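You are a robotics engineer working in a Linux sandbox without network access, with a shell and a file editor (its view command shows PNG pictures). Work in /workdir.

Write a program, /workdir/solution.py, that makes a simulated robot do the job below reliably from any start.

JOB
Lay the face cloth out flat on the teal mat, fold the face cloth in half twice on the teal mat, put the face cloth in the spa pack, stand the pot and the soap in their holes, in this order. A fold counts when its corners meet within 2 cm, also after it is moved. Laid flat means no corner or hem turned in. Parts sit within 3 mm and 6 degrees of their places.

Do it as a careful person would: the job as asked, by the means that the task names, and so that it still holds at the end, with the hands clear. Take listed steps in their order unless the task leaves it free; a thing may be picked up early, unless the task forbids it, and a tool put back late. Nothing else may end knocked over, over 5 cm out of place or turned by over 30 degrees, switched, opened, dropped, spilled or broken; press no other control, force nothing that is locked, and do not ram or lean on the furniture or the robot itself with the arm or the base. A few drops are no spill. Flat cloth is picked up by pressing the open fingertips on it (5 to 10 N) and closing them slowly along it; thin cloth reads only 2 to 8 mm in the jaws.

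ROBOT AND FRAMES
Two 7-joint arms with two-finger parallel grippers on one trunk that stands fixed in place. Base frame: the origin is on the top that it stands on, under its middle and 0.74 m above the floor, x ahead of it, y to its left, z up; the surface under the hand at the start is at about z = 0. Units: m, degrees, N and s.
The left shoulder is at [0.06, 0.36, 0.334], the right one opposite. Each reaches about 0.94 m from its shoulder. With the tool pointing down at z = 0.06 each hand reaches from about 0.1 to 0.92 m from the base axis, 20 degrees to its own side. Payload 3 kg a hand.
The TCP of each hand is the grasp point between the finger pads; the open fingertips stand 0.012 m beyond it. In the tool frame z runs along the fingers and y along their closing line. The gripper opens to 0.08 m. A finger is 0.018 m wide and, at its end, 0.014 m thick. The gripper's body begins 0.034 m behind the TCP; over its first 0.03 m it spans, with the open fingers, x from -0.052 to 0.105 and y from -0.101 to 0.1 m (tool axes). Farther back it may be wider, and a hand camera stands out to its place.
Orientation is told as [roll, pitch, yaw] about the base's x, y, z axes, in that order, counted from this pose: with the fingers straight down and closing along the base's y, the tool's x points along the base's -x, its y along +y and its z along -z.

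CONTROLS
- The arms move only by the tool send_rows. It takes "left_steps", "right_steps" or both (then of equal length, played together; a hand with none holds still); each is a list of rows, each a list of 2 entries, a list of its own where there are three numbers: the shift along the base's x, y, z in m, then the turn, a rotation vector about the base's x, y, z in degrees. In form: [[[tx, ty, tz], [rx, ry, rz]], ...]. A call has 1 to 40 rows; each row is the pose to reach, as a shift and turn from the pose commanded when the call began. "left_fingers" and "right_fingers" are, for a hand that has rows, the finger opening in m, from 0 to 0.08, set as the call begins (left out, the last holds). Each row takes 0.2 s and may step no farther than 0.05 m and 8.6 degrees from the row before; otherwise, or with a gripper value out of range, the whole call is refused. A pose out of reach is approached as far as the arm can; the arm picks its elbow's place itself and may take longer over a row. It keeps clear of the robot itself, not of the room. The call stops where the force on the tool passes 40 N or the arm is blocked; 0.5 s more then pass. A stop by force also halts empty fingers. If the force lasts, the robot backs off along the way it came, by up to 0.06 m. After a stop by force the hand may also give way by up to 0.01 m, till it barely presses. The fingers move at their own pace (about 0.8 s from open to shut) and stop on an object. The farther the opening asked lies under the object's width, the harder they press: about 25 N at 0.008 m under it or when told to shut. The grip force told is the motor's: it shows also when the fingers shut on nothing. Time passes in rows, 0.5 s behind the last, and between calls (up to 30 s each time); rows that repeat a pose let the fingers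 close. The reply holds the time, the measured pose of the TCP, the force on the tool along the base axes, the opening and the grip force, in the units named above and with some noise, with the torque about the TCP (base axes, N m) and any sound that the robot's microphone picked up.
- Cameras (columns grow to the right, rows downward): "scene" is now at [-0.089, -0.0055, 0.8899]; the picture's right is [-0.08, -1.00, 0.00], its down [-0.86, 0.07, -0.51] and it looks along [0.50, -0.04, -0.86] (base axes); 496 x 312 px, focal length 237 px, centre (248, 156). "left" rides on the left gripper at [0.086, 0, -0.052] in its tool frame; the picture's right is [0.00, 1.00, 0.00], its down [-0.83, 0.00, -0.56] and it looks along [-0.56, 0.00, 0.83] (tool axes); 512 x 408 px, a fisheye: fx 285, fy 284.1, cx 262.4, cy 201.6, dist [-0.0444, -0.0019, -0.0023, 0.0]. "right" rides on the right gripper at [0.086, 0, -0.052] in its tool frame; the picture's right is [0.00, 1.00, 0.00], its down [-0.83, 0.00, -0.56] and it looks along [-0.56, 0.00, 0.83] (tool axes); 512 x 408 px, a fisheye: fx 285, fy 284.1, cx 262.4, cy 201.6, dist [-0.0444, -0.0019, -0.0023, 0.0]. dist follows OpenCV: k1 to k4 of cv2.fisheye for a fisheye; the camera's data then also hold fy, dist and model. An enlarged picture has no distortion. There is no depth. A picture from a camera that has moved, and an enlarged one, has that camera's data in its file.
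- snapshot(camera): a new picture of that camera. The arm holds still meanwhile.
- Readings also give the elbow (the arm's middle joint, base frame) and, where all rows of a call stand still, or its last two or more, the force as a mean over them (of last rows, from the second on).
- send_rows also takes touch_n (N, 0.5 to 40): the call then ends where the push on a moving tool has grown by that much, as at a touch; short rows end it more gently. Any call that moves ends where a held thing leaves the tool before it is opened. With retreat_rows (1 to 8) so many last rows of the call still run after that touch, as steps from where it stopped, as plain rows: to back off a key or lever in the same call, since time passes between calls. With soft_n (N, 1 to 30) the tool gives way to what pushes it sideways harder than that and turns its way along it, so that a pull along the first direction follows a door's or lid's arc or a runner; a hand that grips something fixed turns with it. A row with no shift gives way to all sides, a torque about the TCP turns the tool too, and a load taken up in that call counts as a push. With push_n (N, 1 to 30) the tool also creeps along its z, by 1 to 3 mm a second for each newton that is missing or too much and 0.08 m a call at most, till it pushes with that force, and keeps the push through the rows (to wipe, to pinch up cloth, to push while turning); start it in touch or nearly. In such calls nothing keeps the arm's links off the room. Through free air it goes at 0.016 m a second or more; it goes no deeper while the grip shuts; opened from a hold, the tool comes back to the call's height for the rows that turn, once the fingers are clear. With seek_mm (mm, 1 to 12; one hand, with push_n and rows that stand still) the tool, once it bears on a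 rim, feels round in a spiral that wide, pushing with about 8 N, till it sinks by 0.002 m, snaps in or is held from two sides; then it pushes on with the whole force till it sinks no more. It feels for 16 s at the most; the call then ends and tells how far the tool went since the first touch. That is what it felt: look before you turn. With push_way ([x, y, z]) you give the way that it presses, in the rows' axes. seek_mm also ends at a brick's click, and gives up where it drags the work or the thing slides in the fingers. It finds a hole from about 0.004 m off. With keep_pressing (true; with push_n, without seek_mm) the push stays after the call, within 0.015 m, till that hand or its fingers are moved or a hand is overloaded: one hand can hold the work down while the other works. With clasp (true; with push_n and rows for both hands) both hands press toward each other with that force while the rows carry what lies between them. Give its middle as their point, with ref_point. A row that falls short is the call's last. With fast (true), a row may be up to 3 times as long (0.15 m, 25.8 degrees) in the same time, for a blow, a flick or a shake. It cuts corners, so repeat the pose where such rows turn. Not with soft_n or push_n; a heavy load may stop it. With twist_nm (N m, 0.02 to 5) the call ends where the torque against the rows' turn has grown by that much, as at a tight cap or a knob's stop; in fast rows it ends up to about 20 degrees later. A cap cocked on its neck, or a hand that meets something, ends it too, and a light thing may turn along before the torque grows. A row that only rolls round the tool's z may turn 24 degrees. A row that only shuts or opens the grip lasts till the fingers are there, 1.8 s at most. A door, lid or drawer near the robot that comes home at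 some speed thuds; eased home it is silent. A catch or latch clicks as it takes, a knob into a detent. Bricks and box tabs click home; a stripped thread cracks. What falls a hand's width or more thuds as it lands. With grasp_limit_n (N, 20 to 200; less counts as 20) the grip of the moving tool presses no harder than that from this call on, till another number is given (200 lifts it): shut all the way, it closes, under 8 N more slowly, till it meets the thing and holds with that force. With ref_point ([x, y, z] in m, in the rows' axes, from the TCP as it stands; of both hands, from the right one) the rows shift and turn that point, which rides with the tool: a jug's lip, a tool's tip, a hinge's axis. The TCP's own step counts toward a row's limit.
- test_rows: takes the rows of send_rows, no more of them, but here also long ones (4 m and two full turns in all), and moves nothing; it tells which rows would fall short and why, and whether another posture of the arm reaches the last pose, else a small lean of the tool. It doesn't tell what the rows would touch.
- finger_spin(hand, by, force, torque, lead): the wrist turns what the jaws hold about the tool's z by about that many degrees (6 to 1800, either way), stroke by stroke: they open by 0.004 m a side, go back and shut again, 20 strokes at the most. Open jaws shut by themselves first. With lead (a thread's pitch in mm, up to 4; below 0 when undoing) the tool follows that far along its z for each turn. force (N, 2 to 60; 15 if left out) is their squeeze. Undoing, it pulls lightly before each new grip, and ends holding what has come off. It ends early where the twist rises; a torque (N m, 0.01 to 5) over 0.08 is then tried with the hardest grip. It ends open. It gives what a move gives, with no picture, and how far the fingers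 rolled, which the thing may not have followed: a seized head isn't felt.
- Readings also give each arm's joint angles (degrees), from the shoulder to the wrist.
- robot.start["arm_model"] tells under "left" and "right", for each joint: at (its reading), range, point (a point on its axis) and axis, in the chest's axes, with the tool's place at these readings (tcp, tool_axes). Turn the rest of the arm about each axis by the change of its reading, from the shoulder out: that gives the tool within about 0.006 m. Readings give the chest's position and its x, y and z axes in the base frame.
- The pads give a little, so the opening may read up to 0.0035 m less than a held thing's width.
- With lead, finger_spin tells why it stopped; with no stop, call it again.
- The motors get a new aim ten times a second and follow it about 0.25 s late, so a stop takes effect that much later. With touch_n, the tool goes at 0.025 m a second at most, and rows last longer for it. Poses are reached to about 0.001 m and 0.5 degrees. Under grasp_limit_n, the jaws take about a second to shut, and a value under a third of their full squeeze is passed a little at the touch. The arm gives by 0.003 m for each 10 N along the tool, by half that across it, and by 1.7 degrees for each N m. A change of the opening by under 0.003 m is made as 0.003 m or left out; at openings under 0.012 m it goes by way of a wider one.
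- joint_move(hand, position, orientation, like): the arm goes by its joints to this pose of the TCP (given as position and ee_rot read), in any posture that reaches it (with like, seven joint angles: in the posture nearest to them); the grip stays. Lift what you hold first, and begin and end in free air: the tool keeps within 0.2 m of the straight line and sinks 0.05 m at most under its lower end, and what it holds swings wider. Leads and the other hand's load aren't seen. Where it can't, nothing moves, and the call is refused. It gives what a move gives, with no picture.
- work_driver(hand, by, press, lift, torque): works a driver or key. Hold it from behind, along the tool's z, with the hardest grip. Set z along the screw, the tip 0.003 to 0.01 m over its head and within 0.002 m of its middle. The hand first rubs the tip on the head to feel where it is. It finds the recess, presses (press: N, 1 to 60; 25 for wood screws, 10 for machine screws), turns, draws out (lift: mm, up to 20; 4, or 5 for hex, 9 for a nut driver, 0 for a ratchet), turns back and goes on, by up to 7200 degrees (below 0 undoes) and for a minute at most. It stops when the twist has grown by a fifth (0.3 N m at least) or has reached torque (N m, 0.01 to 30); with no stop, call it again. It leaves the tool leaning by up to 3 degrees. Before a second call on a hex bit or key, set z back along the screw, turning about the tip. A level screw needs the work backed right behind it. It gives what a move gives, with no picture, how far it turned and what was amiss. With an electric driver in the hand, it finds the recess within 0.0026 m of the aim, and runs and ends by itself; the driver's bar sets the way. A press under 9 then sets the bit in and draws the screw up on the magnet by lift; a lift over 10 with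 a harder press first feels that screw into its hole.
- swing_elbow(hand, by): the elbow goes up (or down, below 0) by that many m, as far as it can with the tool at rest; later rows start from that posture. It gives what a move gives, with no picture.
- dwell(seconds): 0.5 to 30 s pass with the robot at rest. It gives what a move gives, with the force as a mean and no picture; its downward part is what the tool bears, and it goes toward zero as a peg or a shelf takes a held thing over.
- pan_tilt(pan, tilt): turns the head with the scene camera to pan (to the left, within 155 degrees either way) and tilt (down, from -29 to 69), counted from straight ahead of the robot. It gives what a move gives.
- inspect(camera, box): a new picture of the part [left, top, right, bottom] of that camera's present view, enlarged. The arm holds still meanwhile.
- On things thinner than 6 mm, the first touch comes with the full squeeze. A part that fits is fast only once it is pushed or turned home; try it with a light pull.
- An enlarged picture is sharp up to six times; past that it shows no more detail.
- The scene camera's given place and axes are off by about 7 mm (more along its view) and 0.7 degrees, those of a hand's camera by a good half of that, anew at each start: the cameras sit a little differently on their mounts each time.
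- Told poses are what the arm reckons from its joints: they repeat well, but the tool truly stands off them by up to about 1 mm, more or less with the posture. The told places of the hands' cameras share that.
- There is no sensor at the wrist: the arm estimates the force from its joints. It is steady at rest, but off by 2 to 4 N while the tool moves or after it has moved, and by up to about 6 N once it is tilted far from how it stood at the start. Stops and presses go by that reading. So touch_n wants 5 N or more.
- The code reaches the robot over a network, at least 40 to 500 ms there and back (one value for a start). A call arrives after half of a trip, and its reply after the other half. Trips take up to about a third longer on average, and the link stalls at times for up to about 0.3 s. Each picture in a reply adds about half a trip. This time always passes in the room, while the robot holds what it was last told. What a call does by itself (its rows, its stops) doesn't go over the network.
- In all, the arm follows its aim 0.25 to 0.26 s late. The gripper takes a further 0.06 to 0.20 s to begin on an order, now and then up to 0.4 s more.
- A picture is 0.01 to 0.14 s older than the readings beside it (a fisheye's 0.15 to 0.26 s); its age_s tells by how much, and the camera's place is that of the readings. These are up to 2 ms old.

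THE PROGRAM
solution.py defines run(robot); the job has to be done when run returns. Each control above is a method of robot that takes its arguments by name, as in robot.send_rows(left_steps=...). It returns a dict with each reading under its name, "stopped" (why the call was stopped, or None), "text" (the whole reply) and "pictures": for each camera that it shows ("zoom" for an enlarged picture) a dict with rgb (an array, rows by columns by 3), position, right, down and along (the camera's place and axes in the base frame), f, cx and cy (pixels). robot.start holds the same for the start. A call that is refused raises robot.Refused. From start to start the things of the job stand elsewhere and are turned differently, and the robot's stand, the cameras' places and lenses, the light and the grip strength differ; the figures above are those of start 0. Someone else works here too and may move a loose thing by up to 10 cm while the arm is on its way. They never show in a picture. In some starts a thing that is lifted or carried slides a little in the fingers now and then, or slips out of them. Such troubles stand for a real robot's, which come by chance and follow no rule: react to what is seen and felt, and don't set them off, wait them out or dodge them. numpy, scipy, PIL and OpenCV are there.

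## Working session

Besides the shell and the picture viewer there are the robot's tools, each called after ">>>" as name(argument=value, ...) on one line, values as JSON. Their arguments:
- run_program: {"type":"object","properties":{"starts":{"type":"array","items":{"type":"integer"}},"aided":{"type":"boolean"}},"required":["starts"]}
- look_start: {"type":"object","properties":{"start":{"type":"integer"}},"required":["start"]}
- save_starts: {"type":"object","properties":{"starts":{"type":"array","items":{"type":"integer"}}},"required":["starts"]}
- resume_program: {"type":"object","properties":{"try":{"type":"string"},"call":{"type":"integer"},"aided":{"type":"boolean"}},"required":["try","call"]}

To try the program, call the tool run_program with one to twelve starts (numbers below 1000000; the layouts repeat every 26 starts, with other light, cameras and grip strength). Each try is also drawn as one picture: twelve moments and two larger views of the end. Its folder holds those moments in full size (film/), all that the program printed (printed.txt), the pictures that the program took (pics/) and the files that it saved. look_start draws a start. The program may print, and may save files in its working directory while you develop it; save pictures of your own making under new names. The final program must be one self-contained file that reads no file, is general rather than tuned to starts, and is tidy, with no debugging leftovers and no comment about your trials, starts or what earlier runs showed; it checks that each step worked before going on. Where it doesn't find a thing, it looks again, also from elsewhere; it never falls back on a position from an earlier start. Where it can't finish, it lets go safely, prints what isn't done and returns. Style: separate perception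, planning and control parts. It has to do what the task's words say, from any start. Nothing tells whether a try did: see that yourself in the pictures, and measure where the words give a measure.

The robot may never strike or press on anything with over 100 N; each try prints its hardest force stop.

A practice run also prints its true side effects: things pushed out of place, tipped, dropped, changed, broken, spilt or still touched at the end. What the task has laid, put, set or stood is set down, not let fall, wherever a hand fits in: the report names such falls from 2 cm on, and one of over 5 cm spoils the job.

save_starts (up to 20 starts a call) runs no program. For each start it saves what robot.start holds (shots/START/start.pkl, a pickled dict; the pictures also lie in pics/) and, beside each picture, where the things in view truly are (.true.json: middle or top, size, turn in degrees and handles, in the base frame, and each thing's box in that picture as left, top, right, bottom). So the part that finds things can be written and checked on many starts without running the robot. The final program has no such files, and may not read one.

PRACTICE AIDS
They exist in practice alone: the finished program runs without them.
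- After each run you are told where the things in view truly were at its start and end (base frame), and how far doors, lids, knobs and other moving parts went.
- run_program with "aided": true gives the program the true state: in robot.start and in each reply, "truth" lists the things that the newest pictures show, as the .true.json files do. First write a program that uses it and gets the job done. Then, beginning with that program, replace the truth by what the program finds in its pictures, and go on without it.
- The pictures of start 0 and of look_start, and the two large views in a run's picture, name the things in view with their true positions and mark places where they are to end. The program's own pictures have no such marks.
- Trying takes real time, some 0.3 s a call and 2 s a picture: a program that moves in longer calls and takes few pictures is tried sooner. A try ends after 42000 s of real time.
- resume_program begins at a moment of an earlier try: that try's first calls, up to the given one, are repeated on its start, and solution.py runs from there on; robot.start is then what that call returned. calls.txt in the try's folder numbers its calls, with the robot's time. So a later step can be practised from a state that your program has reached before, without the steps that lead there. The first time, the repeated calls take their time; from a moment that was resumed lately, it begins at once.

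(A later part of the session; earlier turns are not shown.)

```bash
cd /workdir; cat src/parts/a_head.py src/parts/b_see.py
```

```text
"""Lay the face cloth flat, fold it twice, put it in the spa pack, then stand the pot and the soap in it."""
import itertools
from contextlib import suppress
from dataclasses import dataclass, field, replace
from functools import cached_property

import cv2
import numpy as np
from scipy.ndimage import gaussian_filter1d, map_coordinates, maximum_filter1d
from scipy.optimize import least_squares
from scipy.spatial.transform import Rotation

# Sizes of the things, in metres. The first of two lengths runs along the thing's heading.
MAT = 0.39
CLOTH = 0.30
LAYER = 0.006
TRAY, TRAY_RIM = (0.19, 0.21), 0.04
PACK, PACK_RIM = (0.286, 0.212), 0.035
BAY = (-0.038, 0.0)
INSERT_TOP, HOLE_FLOOR = 0.022, 0.008
LID = 0.009

HANDS = ('left', 'right')
SHOULDER = {'left': np.array([0.06, 0.36]), 'right': np.array([0.06, -0.36])}
WORKSPACE = ((0.12, 0.74), (-0.62, 0.72))


class Setback(Exception):
    """A step did not come off."""


# ======================================================================================
# Plane geometry
# ======================================================================================

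def unit(degrees):
    return np.array([np.cos(np.radians(degrees)), np.sin(np.radians(degrees))])


def heading(vector):
    return float(np.degrees(np.arctan2(vector[1], vector[0])))


def length(vector):
    return float(np.linalg.norm(vector))


def direction(vector):
    return np.asarray(vector, float) / max(length(vector), 1e-9)


def left_of(vector):
    return np.array([-vector[1], vector[0]])


def nearest_turn(angle, target, period=360):
    """The angle, changed by whole periods to lie nearest to the target."""
    return target + (angle - target + period / 2) % period - period / 2


def raised(points, z):
    points = np.asarray(points, float)
    return np.concatenate([points, np.broadcast_to(z, points.shape[:-1])[..., None]], -1)


@dataclass(frozen=True)
class Frame:
    """Where a thing stands, how it is turned, and the height of its foot."""
    centre: np.ndarray
    yaw: float = 0.0
    z: float = 0.0

    @property
    def axes(self):
        return np.array([unit(self.yaw), unit(self.yaw + 90)])

    def world(self, local):
        return self.centre + np.asarray(local, float) @ self.axes

    def local(self, world):
        return (np.asarray(world, float) - self.centre) @ self.axes.T

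    def covers(self, point, size):
        return bool((np.abs(self.local(point)) < np.asarray(size) / 2).all())


def clearance(point, obstacles):
    return float(np.linalg.norm(obstacles - point, axis=1).min())


def box_corners(size):
    return np.array([(1, 1), (-1, 1), (-1, -1), (1, -1)]) * np.asarray(size) / 2


def box_outline(size, at=(0, 0), margin=0.003, step=0.003):
    """Points along the sides of a rectangle, and their outward normals."""
    points, normals = [], []
    corners = box_corners(size) + at
    for a, b in zip(corners, np.roll(corners, -1, 0)):
        along = np.arange(margin, length(b - a) - margin + 1e-9, step)
        points += [a + direction(b - a) * s for s in along]
        normals += [-left_of(direction(b - a))] * len(along)
    return np.array(points), np.array(normals)


def round_outline(diameter, at=(0, 0)):
    normals = np.array([unit(angle) for angle in range(0, 360, 6)])
    return normals * diameter / 2 + at, normals


def enclosing_box(points):
    """The smallest rectangle round the points, as a frame along its longer side, and its size."""
    centre, size, angle = cv2.minAreaRect(np.asarray(points, np.float32) * 1000)
    if size[0] < size[1]:
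        size, angle = size[::-1], angle + 90
    return Frame(np.array(centre) / 1000, angle), np.array(size) / 1000


@dataclass(frozen=True)
class Part:
    """A thing that is to stand in a hole of the pack. The jaw line, from the pack's heading, has room there."""
    name: str
    colour: str
    size: tuple
    height: float
    hole: tuple
    hole_size: tuple
    jaw_line: float

    @property
    def is_round(self):
        return self.size[0] == self.size[1]

    def outline(self):
        return round_outline(self.size[0]) if self.is_round else box_outline(self.size, step=0.002)

    def hole_outline(self):
        if self.is_round:
            return round_outline(self.hole_size[0], self.hole)
        return box_outline(self.hole_size, self.hole, step=0.002)


POT = Part('pot', 'blue', (0.035, 0.035), 0.032, (0.1033, -0.0516), (0.039, 0.039), 90)
SOAP = Part('soap', 'yellow', (0.033, 0.085), 0.027, (0.1033, 0.036), (0.037, 0.089), 0)


# ======================================================================================
# Perception
# ======================================================================================

@dataclass
class Camera:
    """What has been learnt about a camera: its colour cast and its shift and turn on its mount."""
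    cast: np.ndarray = None
    mount: np.ndarray = field(default_factory=lambda: np.zeros(6))


class Grid:
    """A level raster over the table; columns run along x and rows along y."""

    def __init__(self, xs, ys, cell):
        self.cell = cell
        self.xy = np.stack(np.meshgrid(np.arange(*xs, cell), np.arange(*ys, cell)), -1)

    @classmethod
    def around(cls, centre, half, cell):
        return cls(centre[0] + np.array([-half, half]), centre[1] + np.array([-half, half]), cell)

    def world(self, pixels):
        return self.xy[0, 0] + np.asarray(pixels, float) * self.cell

    def blobs(self, mask, least_area):
        """The outlines (counter-clockwise) and areas of the mask's patches, the largest first."""
        contours = cv2.findContours(mask.astype(np.uint8), cv2.RETR_EXTERNAL, cv2.CHAIN_APPROX_NONE)[0]
        found = [(self.world(c[::-1, 0]), cv2.contourArea(c) * self.cell ** 2) for c in contours]
        return sorted((blob for blob in found if blob[1] >= least_area), key=lambda blob: -blob[1])


TABLE = Grid(*WORKSPACE, 0.002)


class View:
    """One picture, with the means to look up what it shows at points of the base frame."""

    def __init__(self, picture, camera, wrist=None):
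        self.picture, self.camera, self.wrist = picture, camera, wrist
        self.rgb = np.asarray(picture['rgb'], np.float32)
        if camera.cast is None:
            camera.cast = self.colour_cast()

    def pose(self, mount=None):
        """The camera's place and its axes (as rows), put right for how it sits on its mount."""
        mount = self.camera.mount if mount is None else mount
        place = np.array(self.picture['position'], float)
        axes = np.array([self.picture[name] for name in ('right', 'down', 'along')], float)
        if self.wrist is None:
            return place, axes
        return place + self.wrist.apply(mount[:3]), Rotation.from_rotvec(self.wrist.apply(mount[3:])).apply(axes)

    @property
    def place(self):
        return self.pose()[0]

    def project(self, points):
        place, axes = self.pose()
        x, y, z = np.moveaxis((points - place) @ axes.T, -1, 0)
        lens = self.picture
        if lens.get('model') == 'fisheye':
            radius = np.hypot(x, y) + 1e-12
            angle = np.arctan2(radius, z)
            scale = angle * (1 + sum(k * angle ** (2 * i + 2) for i, k in enumerate(lens['dist']))) / radius
        else:
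            scale = 1 / np.maximum(z, 1e-6)
        return np.stack([lens['cx'] + lens['f'] * x * scale, lens['cy'] + lens.get('fy', lens['f']) * y * scale], -1)

    def sees(self, points):
        """Which points lie in the picture and clear of the hand's own fingers."""
        pixels = self.project(points)
        seen = ((pixels > 2) & (pixels < np.array(self.rgb.shape[1::-1]) - 2)).all(-1)
        if self.wrist is not None:
            rays = (points - self.place) @ self.wrist.as_matrix()
            seen &= rays[..., 0] < -1.15 * rays[..., 2]
            if self.picture.get('model') == 'fisheye':
                seen &= np.linalg.norm(pixels - (self.picture['cx'], self.picture['cy']), axis=-1) < 270
        return seen

    def sample(self, image, points):
        pixels = self.project(points) - 0.5
        return map_coordinates(image, [pixels[..., 1], pixels[..., 0]], order=1, mode='nearest')

    @cached_property
    def logs(self):
        return np.log(cv2.GaussianBlur(self.rgb, (0, 0), 0.7) + 8)

    def colour_cast(self):
        """The tint of the grey table top."""
        points = raised(TABLE.xy[::4, ::4].reshape(-1, 2), 0)
        points = points[self.sees(points)]
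        logs = np.stack([self.sample(self.logs[..., i], points) for i in range(3)], -1)
        tints = (logs[:, [0, 2]] - logs[:, [1]])[(logs[:, 1] > np.log(70)) & (logs.max(1) < np.log(255))]
        cast = np.zeros(2)
        for radius in (0.2, 0.12, 0.06):
            near = tints[np.linalg.norm(tints - cast, axis=1) < radius]
            cast = np.median(near, 0) if len(near) else cast
        return cast

    @cached_property
    def light(self):
        return self.logs.mean(-1)

    @cached_property
    def red(self):
        return self.logs[..., 0] - self.logs[..., 1] - self.camera.cast[0]

    @cached_property
    def blue(self):
        return self.logs[..., 2] - self.logs[..., 1] - self.camera.cast[1]

    def shows(self, colour, points):
        """Which points show the given colour."""
        red, blue = self.sample(self.red, points), self.sample(self.blue, points)
        tests = {
            'pink': lambda: (red > 0.14) & (blue > -0.12),
            'teal': lambda: (red < -0.16) & (blue > -0.08),
            'green': lambda: (red < -0.04) & (blue < -0.13),
            'yellow': lambda: (red > 0.05) & (blue < -0.4),
            'blue': lambda: (blue > 0.15) & (blue + red > 0.05),
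            'grey': lambda: np.hypot(red, blue) < 0.1,
        }
        return tests[colour]()

    def mask(self, colour, grid, z):
        points = raised(grid.xy, z)
        return self.shows(colour, points) & self.sees(points)

    def steps(self, image, points, normals, reach):
        """How far along each level normal the image falls off most steeply, and by how much."""
        offsets = np.linspace(-reach, reach, 41)
        profiles = self.sample(image, points[:, None] + offsets[None, :, None] * raised(normals, 0)[:, None])
        pixel = np.median(np.linalg.norm(points - self.place, axis=1)) / self.picture['f']
        spread = max(0.8 * pixel / (offsets[1] - offsets[0]), 1.0)
        fall = -gaussian_filter1d(profiles, spread, axis=1, order=1, mode='nearest')
        rows, best = np.arange(len(points)), fall[:, 1:-1].argmax(1) + 1
        before, peak, after = fall[rows, best - 1], fall[rows, best], fall[rows, best + 1]
        fraction = np.clip(0.5 * (before - after) / np.minimum(before - 2 * peak + after, -1e-9), -1, 1)
        strength = np.where((peak >= before) & (peak >= after), peak * spread * 2.5, 0)
        return offsets[best] + fraction * (offsets[1] - offsets[0]), strength


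def tidy(mask, opening=3, closing=3):
    mask = cv2.morphologyEx(mask.astype(np.uint8), cv2.MORPH_OPEN, np.ones((opening, opening), np.uint8))
    return cv2.morphologyEx(mask, cv2.MORPH_CLOSE, np.ones((closing, closing), np.uint8))


# ---- the mat, and the hand cameras by it ----

def find_mat(view):
    for outline, area in TABLE.blobs(tidy(view.mask('teal', TABLE, 0), 5), 0.5 * MAT ** 2):
        frame, size = enclosing_box(outline)
        if np.abs(size - MAT).max() < 0.04:
            return Frame(frame.centre, nearest_turn(frame.yaw, 0, 90))
    return None


def mat_edge_rays(view, mat, reach):
    """Rays to the mat's edge in the camera's axes, and the edge's normals in the mat's axes."""
    local, normals = box_outline((MAT, MAT), margin=0.012, step=0.006)
    points, outward = raised(mat.world(local), 0), normals @ mat.axes
    offsets, strength = view.steps(-view.logs[..., 0], points, outward, reach)
    points = points + raised(outward * offsets[:, None], 0)
    aside = raised(outward * 0.005, 0)
    good = (strength > 0.15) & view.sees(points + aside) & view.shows('teal', points - aside)
    good &= view.shows('grey', points + aside)
    place, axes = view.pose()
    return (points[good] - place) @ axes.T, normals[good]


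def calibrate(views, mat):
    """Fit the mat's place and the cameras' seats to the mat's edges; the cameras are updated."""
    cameras = list({id(view.camera): view.camera for view in views}.values())
    slots = [3 + 6 * [id(camera) for camera in cameras].index(id(view.camera)) for view in views]
    doubt = np.tile([0.004] * 3 + [0.007] * 3, len(cameras))
    state = np.concatenate([mat.centre, [np.radians(mat.yaw)], *[camera.mount for camera in cameras]])
    for reach in (0.02, 0.006, 0.003):
        edges = [mat_edge_rays(view, mat, reach) for view in views]

        def misfit(state):
            frame, misses = Frame(state[:2], np.degrees(state[2])), []
            for view, slot, (rays, normals) in zip(views, slots, edges):
                place, axes = view.pose(state[slot:slot + 6])
                rays = rays @ axes
                hits = place[:2] - rays[:, :2] * place[2] / rays[:, 2:]
                misses.append(((frame.local(hits) * normals).sum(1) - MAT / 2) / 0.0006)
            return np.concatenate(misses + [state[3:] / doubt])

        state = least_squares(misfit, state, loss='soft_l1' if reach > 0.01 else 'cauchy', x_scale=0.005).x
        mat = Frame(state[:2], np.degrees(state[2]))
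        for view, slot in zip(views, slots):
            view.camera.mount = state[slot:slot + 6]
    misses = misfit(state)[:-len(doubt)]
    return mat if np.sum(np.abs(misses) < 2) > 40 * len(views) else None


# ---- rigid things ----

@dataclass
class Edge:
    """The outline of a block or a hole between two heights; its image is high inside and low outside."""
    outline: tuple
    low: float
    high: float
    image: callable
    hollow: bool = False

    def trace(self, view, frame, reach):
        """The outline's points that the view shows: where they belong, their normals, and the rays' ends."""
        local, normals = self.outline
        points, outward = frame.world(local), normals @ frame.axes
        wall_shows = (((view.place[:2] - points) * outward).sum(1) > 0) != self.hollow
        points = raised(points, frame.z + np.where(wall_shows, self.low, self.high))
        offsets, strength = view.steps(self.image(view), points, outward, reach)
        found = strength > max(0.08, 0.3 * np.percentile(strength, 75))
        ends = points[found] + raised(outward * offsets[:, None], 0)[found]
        towards = view.place - ends
        return local[found], normals[found], ends[:, :2], towards[:, :2] / towards[:, 2:]


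def fit_frame(views, frame, edge, reaches, turn=True, lift=False):
    """Move the frame till the edge matches the pictures; gives it and the share of the edge that fits."""
    for reach in reaches:
        local, normals, ends, slopes = map(np.concatenate, zip(*[edge.trace(view, frame, reach) for view in views]))
        if len(local) < 12:
            return frame, 0.0

        def moved(change):
            return Frame(frame.centre + change[:2], frame.yaw + turn * change[2] * 1000, frame.z + lift * change[3])

        def misfit(change):
            seen = moved(change).local(ends + slopes * lift * change[3])
            return np.append(((seen - local) * normals).sum(1) - change[4], change[2:] * (0.01, 0.05, 1 + 3 * lift))

        fit = least_squares(misfit, np.zeros(5), loss='cauchy', f_scale=reach / 5, x_scale=0.001)
        frame = moved(fit.x)
    return frame, float(np.sum(np.abs(fit.fun[:-3]) < 0.0012) / (len(views) * len(edge.outline[0])))


def match_rim(grid, image, size, yaws):
    """The frame in which a rectangle's outline covers the highest mean of the image, and that mean."""
    half = int(length(size) / 2 / grid.cell) + 2
    image = np.pad(image.astype(np.float32), half)
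    outline = box_outline(size, margin=0.012, step=grid.cell)[0]
    best = (None, -np.inf)
    for yaw in yaws:
        stencil = np.zeros((2 * half + 1,) * 2, np.float32)
        columns, rows = np.rint(Frame(np.zeros(2), yaw).world(outline) / grid.cell + half).astype(int).T
        stencil[rows, columns] = 1
        _, score, _, spot = cv2.minMaxLoc(cv2.matchTemplate(image, stencil / stencil.sum(), cv2.TM_CCORR))
        if score > best[1]:
            best = (Frame(grid.world(spot), float(yaw)), score)
    return best


def find_tray(view, near):
    """The tray by its bright rim, headed to the left."""
    grid = Grid.around(near, 0.24, 0.002)
    points = raised(grid.xy, TRAY_RIM - 0.001)
    light = cv2.GaussianBlur(view.sample(view.light, points), (0, 0), 0.8)
    ridge = np.minimum(cv2.morphologyEx(light, cv2.MORPH_TOPHAT, np.ones((7, 7), np.uint8)), 0.2) * view.sees(points)
    frame, score = match_rim(grid, ridge, np.array(TRAY) - 0.004, np.arange(0, 180, 1.5))
    return frame if score > 0.07 else None


def find_pack(view):
    """The pack by its green walls, headed towards its end with the holes."""
    green = view.mask('green', TABLE, PACK_RIM - 0.004).astype(np.float32)
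    frame, score = match_rim(TABLE, cv2.GaussianBlur(green, (0, 0), 1.5), np.array(PACK) - 0.005, range(0, 180, 3))
    if score < 0.3:
        return None
    end = np.array([(x, y) for x in (0.075, 0.128) for y in np.linspace(-0.08, 0.08, 17)])
    teal = [view.shows('teal', raised(frame.world(end * sign), INSERT_TOP)).mean() for sign in (1, -1)]
    return Frame(frame.centre, frame.yaw + 180 * (teal[1] > teal[0])) if max(teal) > 0.25 else None


def hole_edge(part):
    return Edge(part.hole_outline(), HOLE_FLOOR, INSERT_TOP, lambda view: view.light, hollow=True)


def fit_pack(view, pack):
    """The pack's frame from a picture taken above it."""
    rim = Edge(box_outline(PACK, margin=0.01), 0, PACK_RIM, lambda view: -view.blue)
    pack, share = fit_frame([view], pack, rim, (0.012, 0.005, 0.003))
    return pack if share > 0.4 else None


def fit_hole(view, pack, part):
    """The pack's frame, put right so that the part's hole lies where a close picture shows it."""
    pack, share = fit_frame([view], pack, hole_edge(part), (0.007, 0.003, 0.002), turn=not part.is_round)
    return pack if share > 0.6 else None


def spot_part(view, part, z):
    """The part's rough frame, from the patches of its colour taken to lie at that height."""
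    mask = view.mask(part.colour, TABLE, z)
    spread = cv2.dilate(mask.astype(np.uint8), np.ones((int(0.7 * max(part.size) / TABLE.cell),) * 2, np.uint8))
    count, labels = cv2.connectedComponents(spread)
    patches = sorted((TABLE.xy[mask & (labels == label)] for label in range(1, count)), key=len, reverse=True)
    for patch in patches:
        frame, size = enclosing_box(patch)
        if len(patch) * TABLE.cell ** 2 > 0.15 * np.prod(part.size) and size[0] < max(part.size) + 0.05:
            return Frame(frame.centre, frame.yaw - 90, z - part.height)
    return None


def fit_part(views, part, frame, lift=False):
    """The frame of the upright part, and the share of its outline that fits."""
    if part.is_round:
        edge = Edge(part.outline(), part.height - LID, part.height, lambda view: view.blue - 0.5 * view.light)
    else:
        edge = Edge(part.outline(), 0, part.height, lambda view: -view.blue)
    return fit_frame(views, frame, edge, (0.009, 0.005, 0.003, 0.002), not part.is_round, lift)
```

```bash
cd /workdir; cat src/parts/c_cloth.py src/parts/d_plan.py
```

```text
# ---- the cloth ----

@dataclass
class Corner:
    point: np.ndarray
    angle: float
    index: int


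class Outline:
    """The cloth's outline from above: evenly spaced points, counter-clockwise."""
    STEP = 0.001

    def __init__(self, points, area):
        ring = gaussian_filter1d(points, 1.5, axis=0, mode='wrap')
        ring = np.vstack([ring, ring[:1]])
        way = np.concatenate([[0], np.cumsum(np.linalg.norm(np.diff(ring, axis=0), axis=1))])
        self.points = np.stack([np.interp(np.arange(0, way[-1], self.STEP), way, ring[:, i]) for i in (0, 1)], 1)
        self.area = area
        self.box, self.size = enclosing_box(self.points)

    def stretch(self, first, last):
        return self.points[np.arange(first, last + 1) % len(self.points)]

    def between(self, a, b):
        return self.stretch(a.index, a.index + (b.index - a.index) % len(self.points))

    def line(self, first, last):
        points = self.stretch(first, last)
        along = np.linalg.svd(points - points.mean(0))[2][0]
        return points.mean(0), along * np.sign(along @ (points[-1] - points[0]))

    @cached_property
    def corners(self):
        """The sharp outward bends, each where the lines of its two hems cross."""
        ahead = np.roll(self.points, -22, 0) - self.points
        behind = self.points - np.roll(self.points, 22, 0)
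        bend = (np.degrees(np.arctan2(*ahead.T[::-1]) - np.arctan2(*behind.T[::-1])) + 150) % 360 - 150
        peaks = (bend > 40) & (bend >= maximum_filter1d(bend, 51, mode='wrap'))
        corners = []
        for i in np.flatnonzero(peaks):
            (p, into), (q, out) = self.line(i - 30, i - 6), self.line(i + 6, i + 30)
            crossing = p + into * np.linalg.lstsq(np.stack([into, -out], 1), q - p, rcond=None)[0][0]
            point = crossing if length(crossing - self.points[i]) < 0.006 else self.points[i]
            corners.append(Corner(point, 180 - (heading(out) - heading(into)) % 360, i))
        return corners

    def bulge(self, a, b):
        """How far the outline strays from the straight line between two corners."""
        return float(np.abs((self.between(a, b) - a.point) @ left_of(direction(b.point - a.point))).max())

    def ripple(self, a, b):
        """The size of the worst small kink in the hem between two corners."""
        hem = self.between(a, b)[8:-8] @ left_of(direction(b.point - a.point))
        return float(np.abs(hem - gaussian_filter1d(hem, 10, mode='nearest'))[8:-8].max()) if len(hem) > 30 else 0.0

    def depth(self, point):
        """How far inside the outline the point lies."""
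        return cv2.pointPolygonTest(np.float32(self.points * 1000), (point * 1000).tolist(), True) / 1000

    def reach(self, point, way, width=0.009):
        """How far the cloth extends from the point along a direction, within a lane of that half-width."""
        lane = self.points[np.abs((self.points - point) @ left_of(way)) < width]
        along = (lane - point) @ way
        return float(np.median(along[along > along.max() - 0.012])) if len(lane) else 0.0


def find_cloth(views, z, grid=TABLE):
    """The outline of what all views that see a point take for cloth there, at that height."""
    points = raised(grid.xy, z)
    seen = np.array([view.sees(points) for view in views])
    pink = np.array([view.shows('pink', points) for view in views])
    blobs = grid.blobs(tidy((pink | ~seen).all(0) & seen.any(0), 5), 0.05 * CLOTH ** 2)
    return Outline(*blobs[0]) if blobs else None


def cloth_in_tray(view, tray):
    outline = find_cloth([view], TRAY_RIM / 2, Grid.around(tray.centre, 0.24, 0.002))
    return outline if outline and tray.covers(outline.box.centre, TRAY) else None


def flat_corners(outline, slack=0.0):
    """The four corners, counter-clockwise, if the outline is that of the whole cloth lying flat."""
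    corners = sorted(outline.corners, key=lambda corner: corner.angle)[:4]
    corners.sort(key=lambda corner: corner.index)
    if len(corners) < 4 or outline.area < 0.96 * CLOTH ** 2:
        return None
    for a, b in zip(corners, corners[1:] + corners[:1]):
        if abs(length(a.point - b.point) - CLOTH) > 0.0095 + slack or not 68 < a.angle < 100:
            return None
        if outline.bulge(a, b) > 0.016 or outline.ripple(a, b) > 0.002:
            return None
    return np.array([corner.point for corner in corners])


@dataclass
class Stack:
    """Folded cloth. Its frame's x points from the first crease to the hems, and its y along that crease."""
    outline: Outline
    frame: Frame
    views: list
    top: float

    @classmethod
    def seen(cls, views, near, yaw, layers):
        outline = find_cloth(views, (layers - 1) * LAYER + 0.002, Grid.around(near, 0.24, 0.001))
        if outline is None:
            return None
        frame = Frame(outline.box.centre, nearest_turn(outline.box.yaw, yaw, 90))
        return cls(outline, frame, views, layers * LAYER - 0.001)

    def extent(self, axis, sign, lane):
        """How far the cloth reaches from the middle along one of its axes, in the lane at that offset."""
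        start = self.frame.centre + self.frame.axes[1 - axis] * lane
        return self.outline.reach(start, self.frame.axes[axis] * sign, 0.006)

    def ledge(self, axis, sign, lanes):
        """How far lower layers stick out from under the top one on that side, in those lanes."""
        way, aside = self.frame.axes[axis] * sign, self.frame.axes[1 - axis]
        rim = np.array([self.frame.centre + aside * lane + way * self.extent(axis, sign, lane) for lane in lanes])
        view = min(self.views, key=lambda view: length(view.place[:2] - rim.mean(0)))
        middle = raised(rim - way * 0.0185, self.top)
        offsets, strength = view.steps(view.light, middle, np.tile(way, (len(rim), 1)), 0.0155)
        found = strength > 0.045
        return 0.0185 - float(np.median(offsets[found])) if found.mean() > 0.5 else 0.0


def check_strip(strip):
    """The cloth must be folded in half, hem on hem."""
    widths = [strip.extent(0, 1, lane) + strip.extent(0, -1, lane) for lane in (-0.12, 0.12)]
    if strip.outline.area > 0.545 * CLOTH ** 2 or not 0.29 < strip.outline.size[0] < 0.33 or max(widths) > 0.158:
        raise Setback('the corners do not meet after the first fold')


def check_square(square):
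    """The cloth must be folded in four, corner on corner."""
    if square.outline.size[0] > 0.19:
        raise Setback('the corners do not meet after the second fold')


def check_in_bay(square, pack):
    bay = Frame(pack.world(BAY), pack.yaw)
    if np.abs(bay.local(square.outline.points)).max() > 0.11:
        raise Setback('the cloth does not lie within the bay')


# ======================================================================================
# Planning. A pose is (x, y, z, yaw, pitch, roll); a waypoint maps hands to poses; a path lists waypoints.
# ======================================================================================

SAFE_HEIGHT = 0.10
FINGERTIP = 0.012
GRIP_HEIGHT = 0.0275
CARRY_HEIGHT = 0.046
X, Y = np.eye(2)


def pose(xy, z, yaw, pitch=0.0):
    return np.array([*xy, z, yaw, pitch, 0.0])


PARKED = {'left': pose((0.44, 0.62), 0.29, 0), 'right': pose((0.56, -0.48), 0.29, 20)}


def solo(hand, *poses):
    return [{hand: each} for each in poses]


def at_height(waypoint, z):
    return {hand: np.array([*each[:2], z, *each[3:]]) for hand, each in waypoint.items()}


def at_least(waypoint, z):
    return {hand: np.array([*each[:2], max(each[2], z), *each[3:]]) for hand, each in waypoint.items()}


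def natural_yaw(hand, xy, yaw, period=360):
    """The yaw, changed by whole periods to lie nearest to the middle of the wrist's range at that place."""
    return nearest_turn(yaw, heading(xy - SHOULDER[hand]) + (-45 if hand == 'left' else 45), period)


def abreast(middle, gap, z, line=90.0):
    """Both hands side by side on a line, closing across it, with their cameras outward."""
    half = unit(line) * gap / 2
    return {'left': pose(middle + half, z, line - 180), 'right': pose(middle - half, z, line)}


def overhead(point, z, yaw, pitch=25):
    """The pose that puts the hand's camera above the point."""
    return pose(point + unit(yaw) * (unit(pitch) @ (0.086, -0.052)), z, yaw, pitch)


def interpolate(path, step, turn):
    """The path's waypoints after the first, filled in so that no hand steps or turns by more than that."""
    dense = []
    for a, b in zip(path, path[1:]):
        count = max(max(length((b[h] - a[h])[:3]) / step, np.abs(b[h] - a[h])[3:].sum() / turn) for h in a)
        count = int(np.ceil(count - 0.01))
        dense += [{h: a[h] + (b[h] - a[h]) * (i + 1) / count for h in a} for i in range(count)]
    return dense or path[-1:]


def orientation(each):
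    return Rotation.from_euler('xyz', each[:2:-1], degrees=True)


def as_rows(waypoints, start):
    """The waypoints as the robot takes them: shifts and turns from the start."""
    return {f'{hand}_steps': [[(way[hand] - first)[:3].tolist(),
                               (orientation(way[hand]) * orientation(first).inv()).as_rotvec(degrees=True).tolist()]
                              for way in waypoints] for hand, first in start.items()}


# ---- the tray ----

def clearing_shift(tray, site):
    """A push, nearly square to the tray's left wall, that leaves the cloth room round the site."""
    way = unit(np.clip(-73, tray.yaw - 198, tray.yaw - 162))
    rim = tray.world(box_outline(TRAY)[0]) - site + X * 0.02
    pushes = np.arange(0, 0.2, 0.002)
    return way * next((push for push in pushes if (np.abs(rim + way * push) > (0.21, 0.192)).any(1).all()), 0.2)


def shove_path(tray, shift):
    """Open fingers, flat against the tray's left wall from outside or from inside, move it by the shift."""
    out = tray.axes[0] * -np.sign(shift @ tray.axes[0])
    touch, shift = tray.world((TRAY[0] / 2 - 0.002, 0)) + out * 0.011, shift - out * 0.004
    return solo('left', *[pose(xy, 0.028, tray.yaw - 180)
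                          for xy in (touch + out * 0.018, touch, touch + shift, touch + shift + out * 0.015)])


def tray_grip(tray, outline, side):
    """The spot on the cloth's corner in the tray's left near (side 1) or left far (side -1) angle."""
    points = np.minimum(tray.local(outline.points) * (1, side), np.array(TRAY) / 2)
    corner = points[np.argmax(points.sum(1))]
    return tray.world(np.minimum(corner - (0.022, 0.018), (0.046, 0.083)) * (1, side))


def aside_of(grip, other):
    """Where the left hand takes its corner, to make room for the right hand at the other one."""
    way = left_of(direction(other - SHOULDER['right']))
    return grip + way * max(0.06, 0.19 - (grip - SHOULDER['right']) @ way)


# ---- laying the cloth out ----

@dataclass
class Hold:
    """Two spots at which to take the cloth, near the ends of what is taken for a hem."""
    left: np.ndarray
    right: np.ndarray
    inward: np.ndarray
    is_hem: bool

    @property
    def waypoint(self):
        span = self.left - self.right
        return abreast((self.left + self.right) / 2, length(span), 0, nearest_turn(heading(span), 90))

    @property
    def laying_way(self):
        """1 if the held hem is to end at the mat's far side, -1 at its near side."""
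        return np.sign(self.inward @ left_of(self.left - self.right))


def spot_on_cloth(outline, ideal, jaw_line, opening):
    """The spot nearest to the ideal one at which both fingertips stand on the cloth."""
    tips = Frame(np.zeros(2), heading(jaw_line)).world(box_corners((opening, 0.018)))
    for shift in sorted(Grid.around(np.zeros(2), 0.04, 0.002).xy.reshape(-1, 2), key=length):
        if all(outline.depth(ideal + shift + tip) > 0.001 for tip in tips):
            return ideal + shift
    return ideal


def holds(outline, opening, avoid, jitter):
    """Ways to take the cloth by two corners, those most like the ends of one hem first."""
    rated = []
    for a, b in itertools.permutations(outline.corners, 2):
        span = b.point - a.point
        inward = left_of(direction(span))
        if not 0.19 < length(span) < 0.37 or (outline.box.centre - a.point) @ inward < 0:
            continue
        flaw = (abs(a.angle - 88) + abs(b.angle - 88)) / 25 + abs(length(span) - CLOTH) / 0.02
        flaw += min(outline.bulge(a, b) / 0.015, 3)
        cost = flaw + 2 * abs(direction(span)[0]) + jitter()
        cost += 1.5 * sum(length(corner.point - spot) < 0.06 for corner in (a, b) for spot in avoid)
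        rated.append((cost, flaw, a.point, b.point, inward))
    for _, flaw, a, b, inward in sorted(rated, key=lambda entry: entry[0]):
        along, inset = direction(b - a) * 0.016, inward * (0.003 + opening / 2)
        spots = [spot_on_cloth(outline, ideal, inward, opening) for ideal in (a + along + inset, b - along + inset)]
        yield Hold(*sorted(spots, key=heading, reverse=True), inward, flaw < 2)


def lifting_path(hold, site):
    """Peel the cloth up by its held hem till it hangs at the side of the mat where the laying begins."""
    span, middle = hold.left - hold.right, (hold.left + hold.right) / 2
    line = nearest_turn(heading(span), 90)
    return [abreast(middle, length(span), 0.06, line), abreast(middle + hold.inward * 0.15, length(span), 0.25, line),
            abreast(site - X * hold.laying_way * 0.2, length(span), 0.33)]


def laying_path(site, way, gap, inset, release):
    """Draw the hanging cloth over the mat, lowering it, so that it comes to lie round the site."""
    end = site + X * way * (CLOTH / 2 - inset - 0.012 - (release - 0.05) / 2)
    return [abreast(end - X * way * back, gap, z)
            for back, z in ((0.31, 0.33), (0.30, 0.29), (0.05, release + 0.013), (0, release))]


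def loose_spots(outline, opening, jitter):
    """Spots at which one hand may take the cloth, far corners first."""
    middle = outline.box.centre
    for tip in sorted((corner.point for corner in outline.corners), key=lambda point: -point[0] - jitter()):
        inward = direction(middle - tip)
        yield spot_on_cloth(outline, tip + inward * (0.015 + opening / 2), inward, opening), inward
    for inward in (X, Y):
        yield spot_on_cloth(outline, middle, inward, opening), inward


def draping_path(hand, start, site):
    """Let the cloth hang from one hand and draw it out on the mat."""
    yaw = natural_yaw(hand, site, start[3], 180)
    halfway = (start[:2] + site) / 2
    return solo(hand, pose(start[:2], max(start[2], 0.12), start[3]), pose(halfway, 0.42, yaw),
                *[pose(site + X * ahead, z, yaw) for ahead, z in ((0.15, 0.45), (0.15, 0.34), (-0.13, 0.05))])


# ---- folding and stowing it ----

def square_frame(corners):
    sides = np.roll(corners, -1, 0) - corners
    return Frame(corners.mean(0), np.mean([nearest_turn(heading(side), 0, 90) for side in sides]))


def first_fold(outline, corners, site, bias=0.001):
    """Lift the cloth by the middles of its side hems and lay it down double, the crease nearest."""
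    frame = square_frame(corners)
    local = frame.local(corners)
    grips = []
    for side in (1, -1):
        middle = frame.world(local[local[:, 1] * side > 0].mean(0) + (bias, -side * 0.018))
        out = frame.axes[1] * side
        grips.append(middle - out * max(0.012 - outline.reach(middle, out), 0))
    grip = Hold(*grips, X, True).waypoint
    gap, crease = length(grips[0] - grips[1]), site - X * 0.06
    lift = [at_height(grip, 0.10), at_height(grip, 0.17), abreast(crease + X * 0.19, gap, 0.175)]
    return grip, lift, [abreast(crease + X * ahead, gap, z) for ahead, z in ((0.16, 0.15), (0.03, 0.041), (0, 0.026))]


def second_fold(strip, opening, back=0.06, over=0.001, short=0.022):
    """Take both layers at the strip's left end and turn them over onto its right end."""
    lane = strip.extent(0, 1, 0.12) - back
    top_hem = strip.extent(1, 1, lane) - strip.ledge(1, 1, lane + np.linspace(-0.012, 0.012, 9))
    inset = over + opening / 2
    start = strip.frame.world((lane, top_hem - inset))
    end = strip.frame.world((lane + 0.006, -strip.extent(1, -1, lane) + inset + opening / 2 + short))
    arc = ((0, 0), (0.03, 0.04), (0.25, 0.09), (0.5, 0.11), (0.75, 0.095), (0.95, 0.06), (1, 0.045))
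    grip, *path = solo('left', *[pose(start + (end - start) * share, z, strip.frame.yaw) for share, z in arc])
    return grip, path


def stowing(square, pack, opening, lane=0.012, over=0.006):
    """Take all layers at the open end, let them hang, and draw them down into the pack's bay."""
    inset = over + opening / 2
    frame, bay = square.frame, Frame(pack.world(BAY), nearest_turn(pack.yaw - 90, 0, 180))
    start = inset - square.extent(1, -1, lane)
    grip, *lift = solo('left', *[pose(frame.world((lane, start + ahead)), z, frame.yaw)
                                 for ahead, z in ((0, 0), (0, 0.06), (0.06, 0.14), (0.07, 0.22))])
    end = inset - 0.054
    lay = solo('left', *[pose(bay.world((lane, y)), z, bay.yaw)
                         for y, z in ((0.08, 0.22), (0.08, 0.145), (0.06, 0.12), (end + 0.015, 0.06), (end, 0.05))])
    return grip, lift + lay[:2], lay[2:]


# ---- the pot and the soap ----

def seating_yaw(pack, part):
    return natural_yaw('left', pack.world(part.hole), pack.yaw + part.jaw_line - 90, 180)


def grasping_yaws(hand, part, frame, obstacles, opening, liked):
    """The two yaws at which the fingers fit best round the part, the one that points outward first."""
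    def merit(yaw):
        tips = frame.centre + np.outer((1, -1), unit(yaw + 90)) * (opening / 2 + 0.007)
        return min(*(clearance(tip, obstacles) for tip in tips), 0.024) - abs(yaw - liked) * 1e-5

    yaw = max(liked + np.arange(-90, 90, 10), key=merit) if part.is_round else frame.yaw - 90
    yaw = nearest_turn(yaw, heading(frame.centre - SHOULDER[hand]), 180)
    return yaw, yaw + 180


def grasping_path(hand, frame, yaw):
    """The close look from above, the last look on the way down, and the grasp."""
    return solo(hand, overhead(frame.centre, frame.z + SAFE_HEIGHT, yaw), pose(frame.centre, frame.z + 0.06, yaw),
                pose(frame.centre, frame.z + GRIP_HEIGHT, yaw))


def carrying_path(hand, places, first_yaw, yaw):
    yaws = [first_yaw] + [yaw] * (len(places) - 1)
    return solo(hand, *[pose(xy, CARRY_HEIGHT + GRIP_HEIGHT, yaw) for xy, yaw in zip(places, yaws)])


def way_to_hole(pack, part, start):
    """Places on the way to the part's hole that keep it from passing over the cloth or the other hole."""
    side = np.sign(pack.local(start)[1]) * 0.165
    if pack.covers(start, PACK):
        detour = []
    elif side * part.hole[1] > 0:
        detour = [(part.hole[0], side)]
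    else:
        detour = [(0.185, side), (0.185, part.hole[1])]
    return [start, *pack.world([*detour, part.hole])]
```

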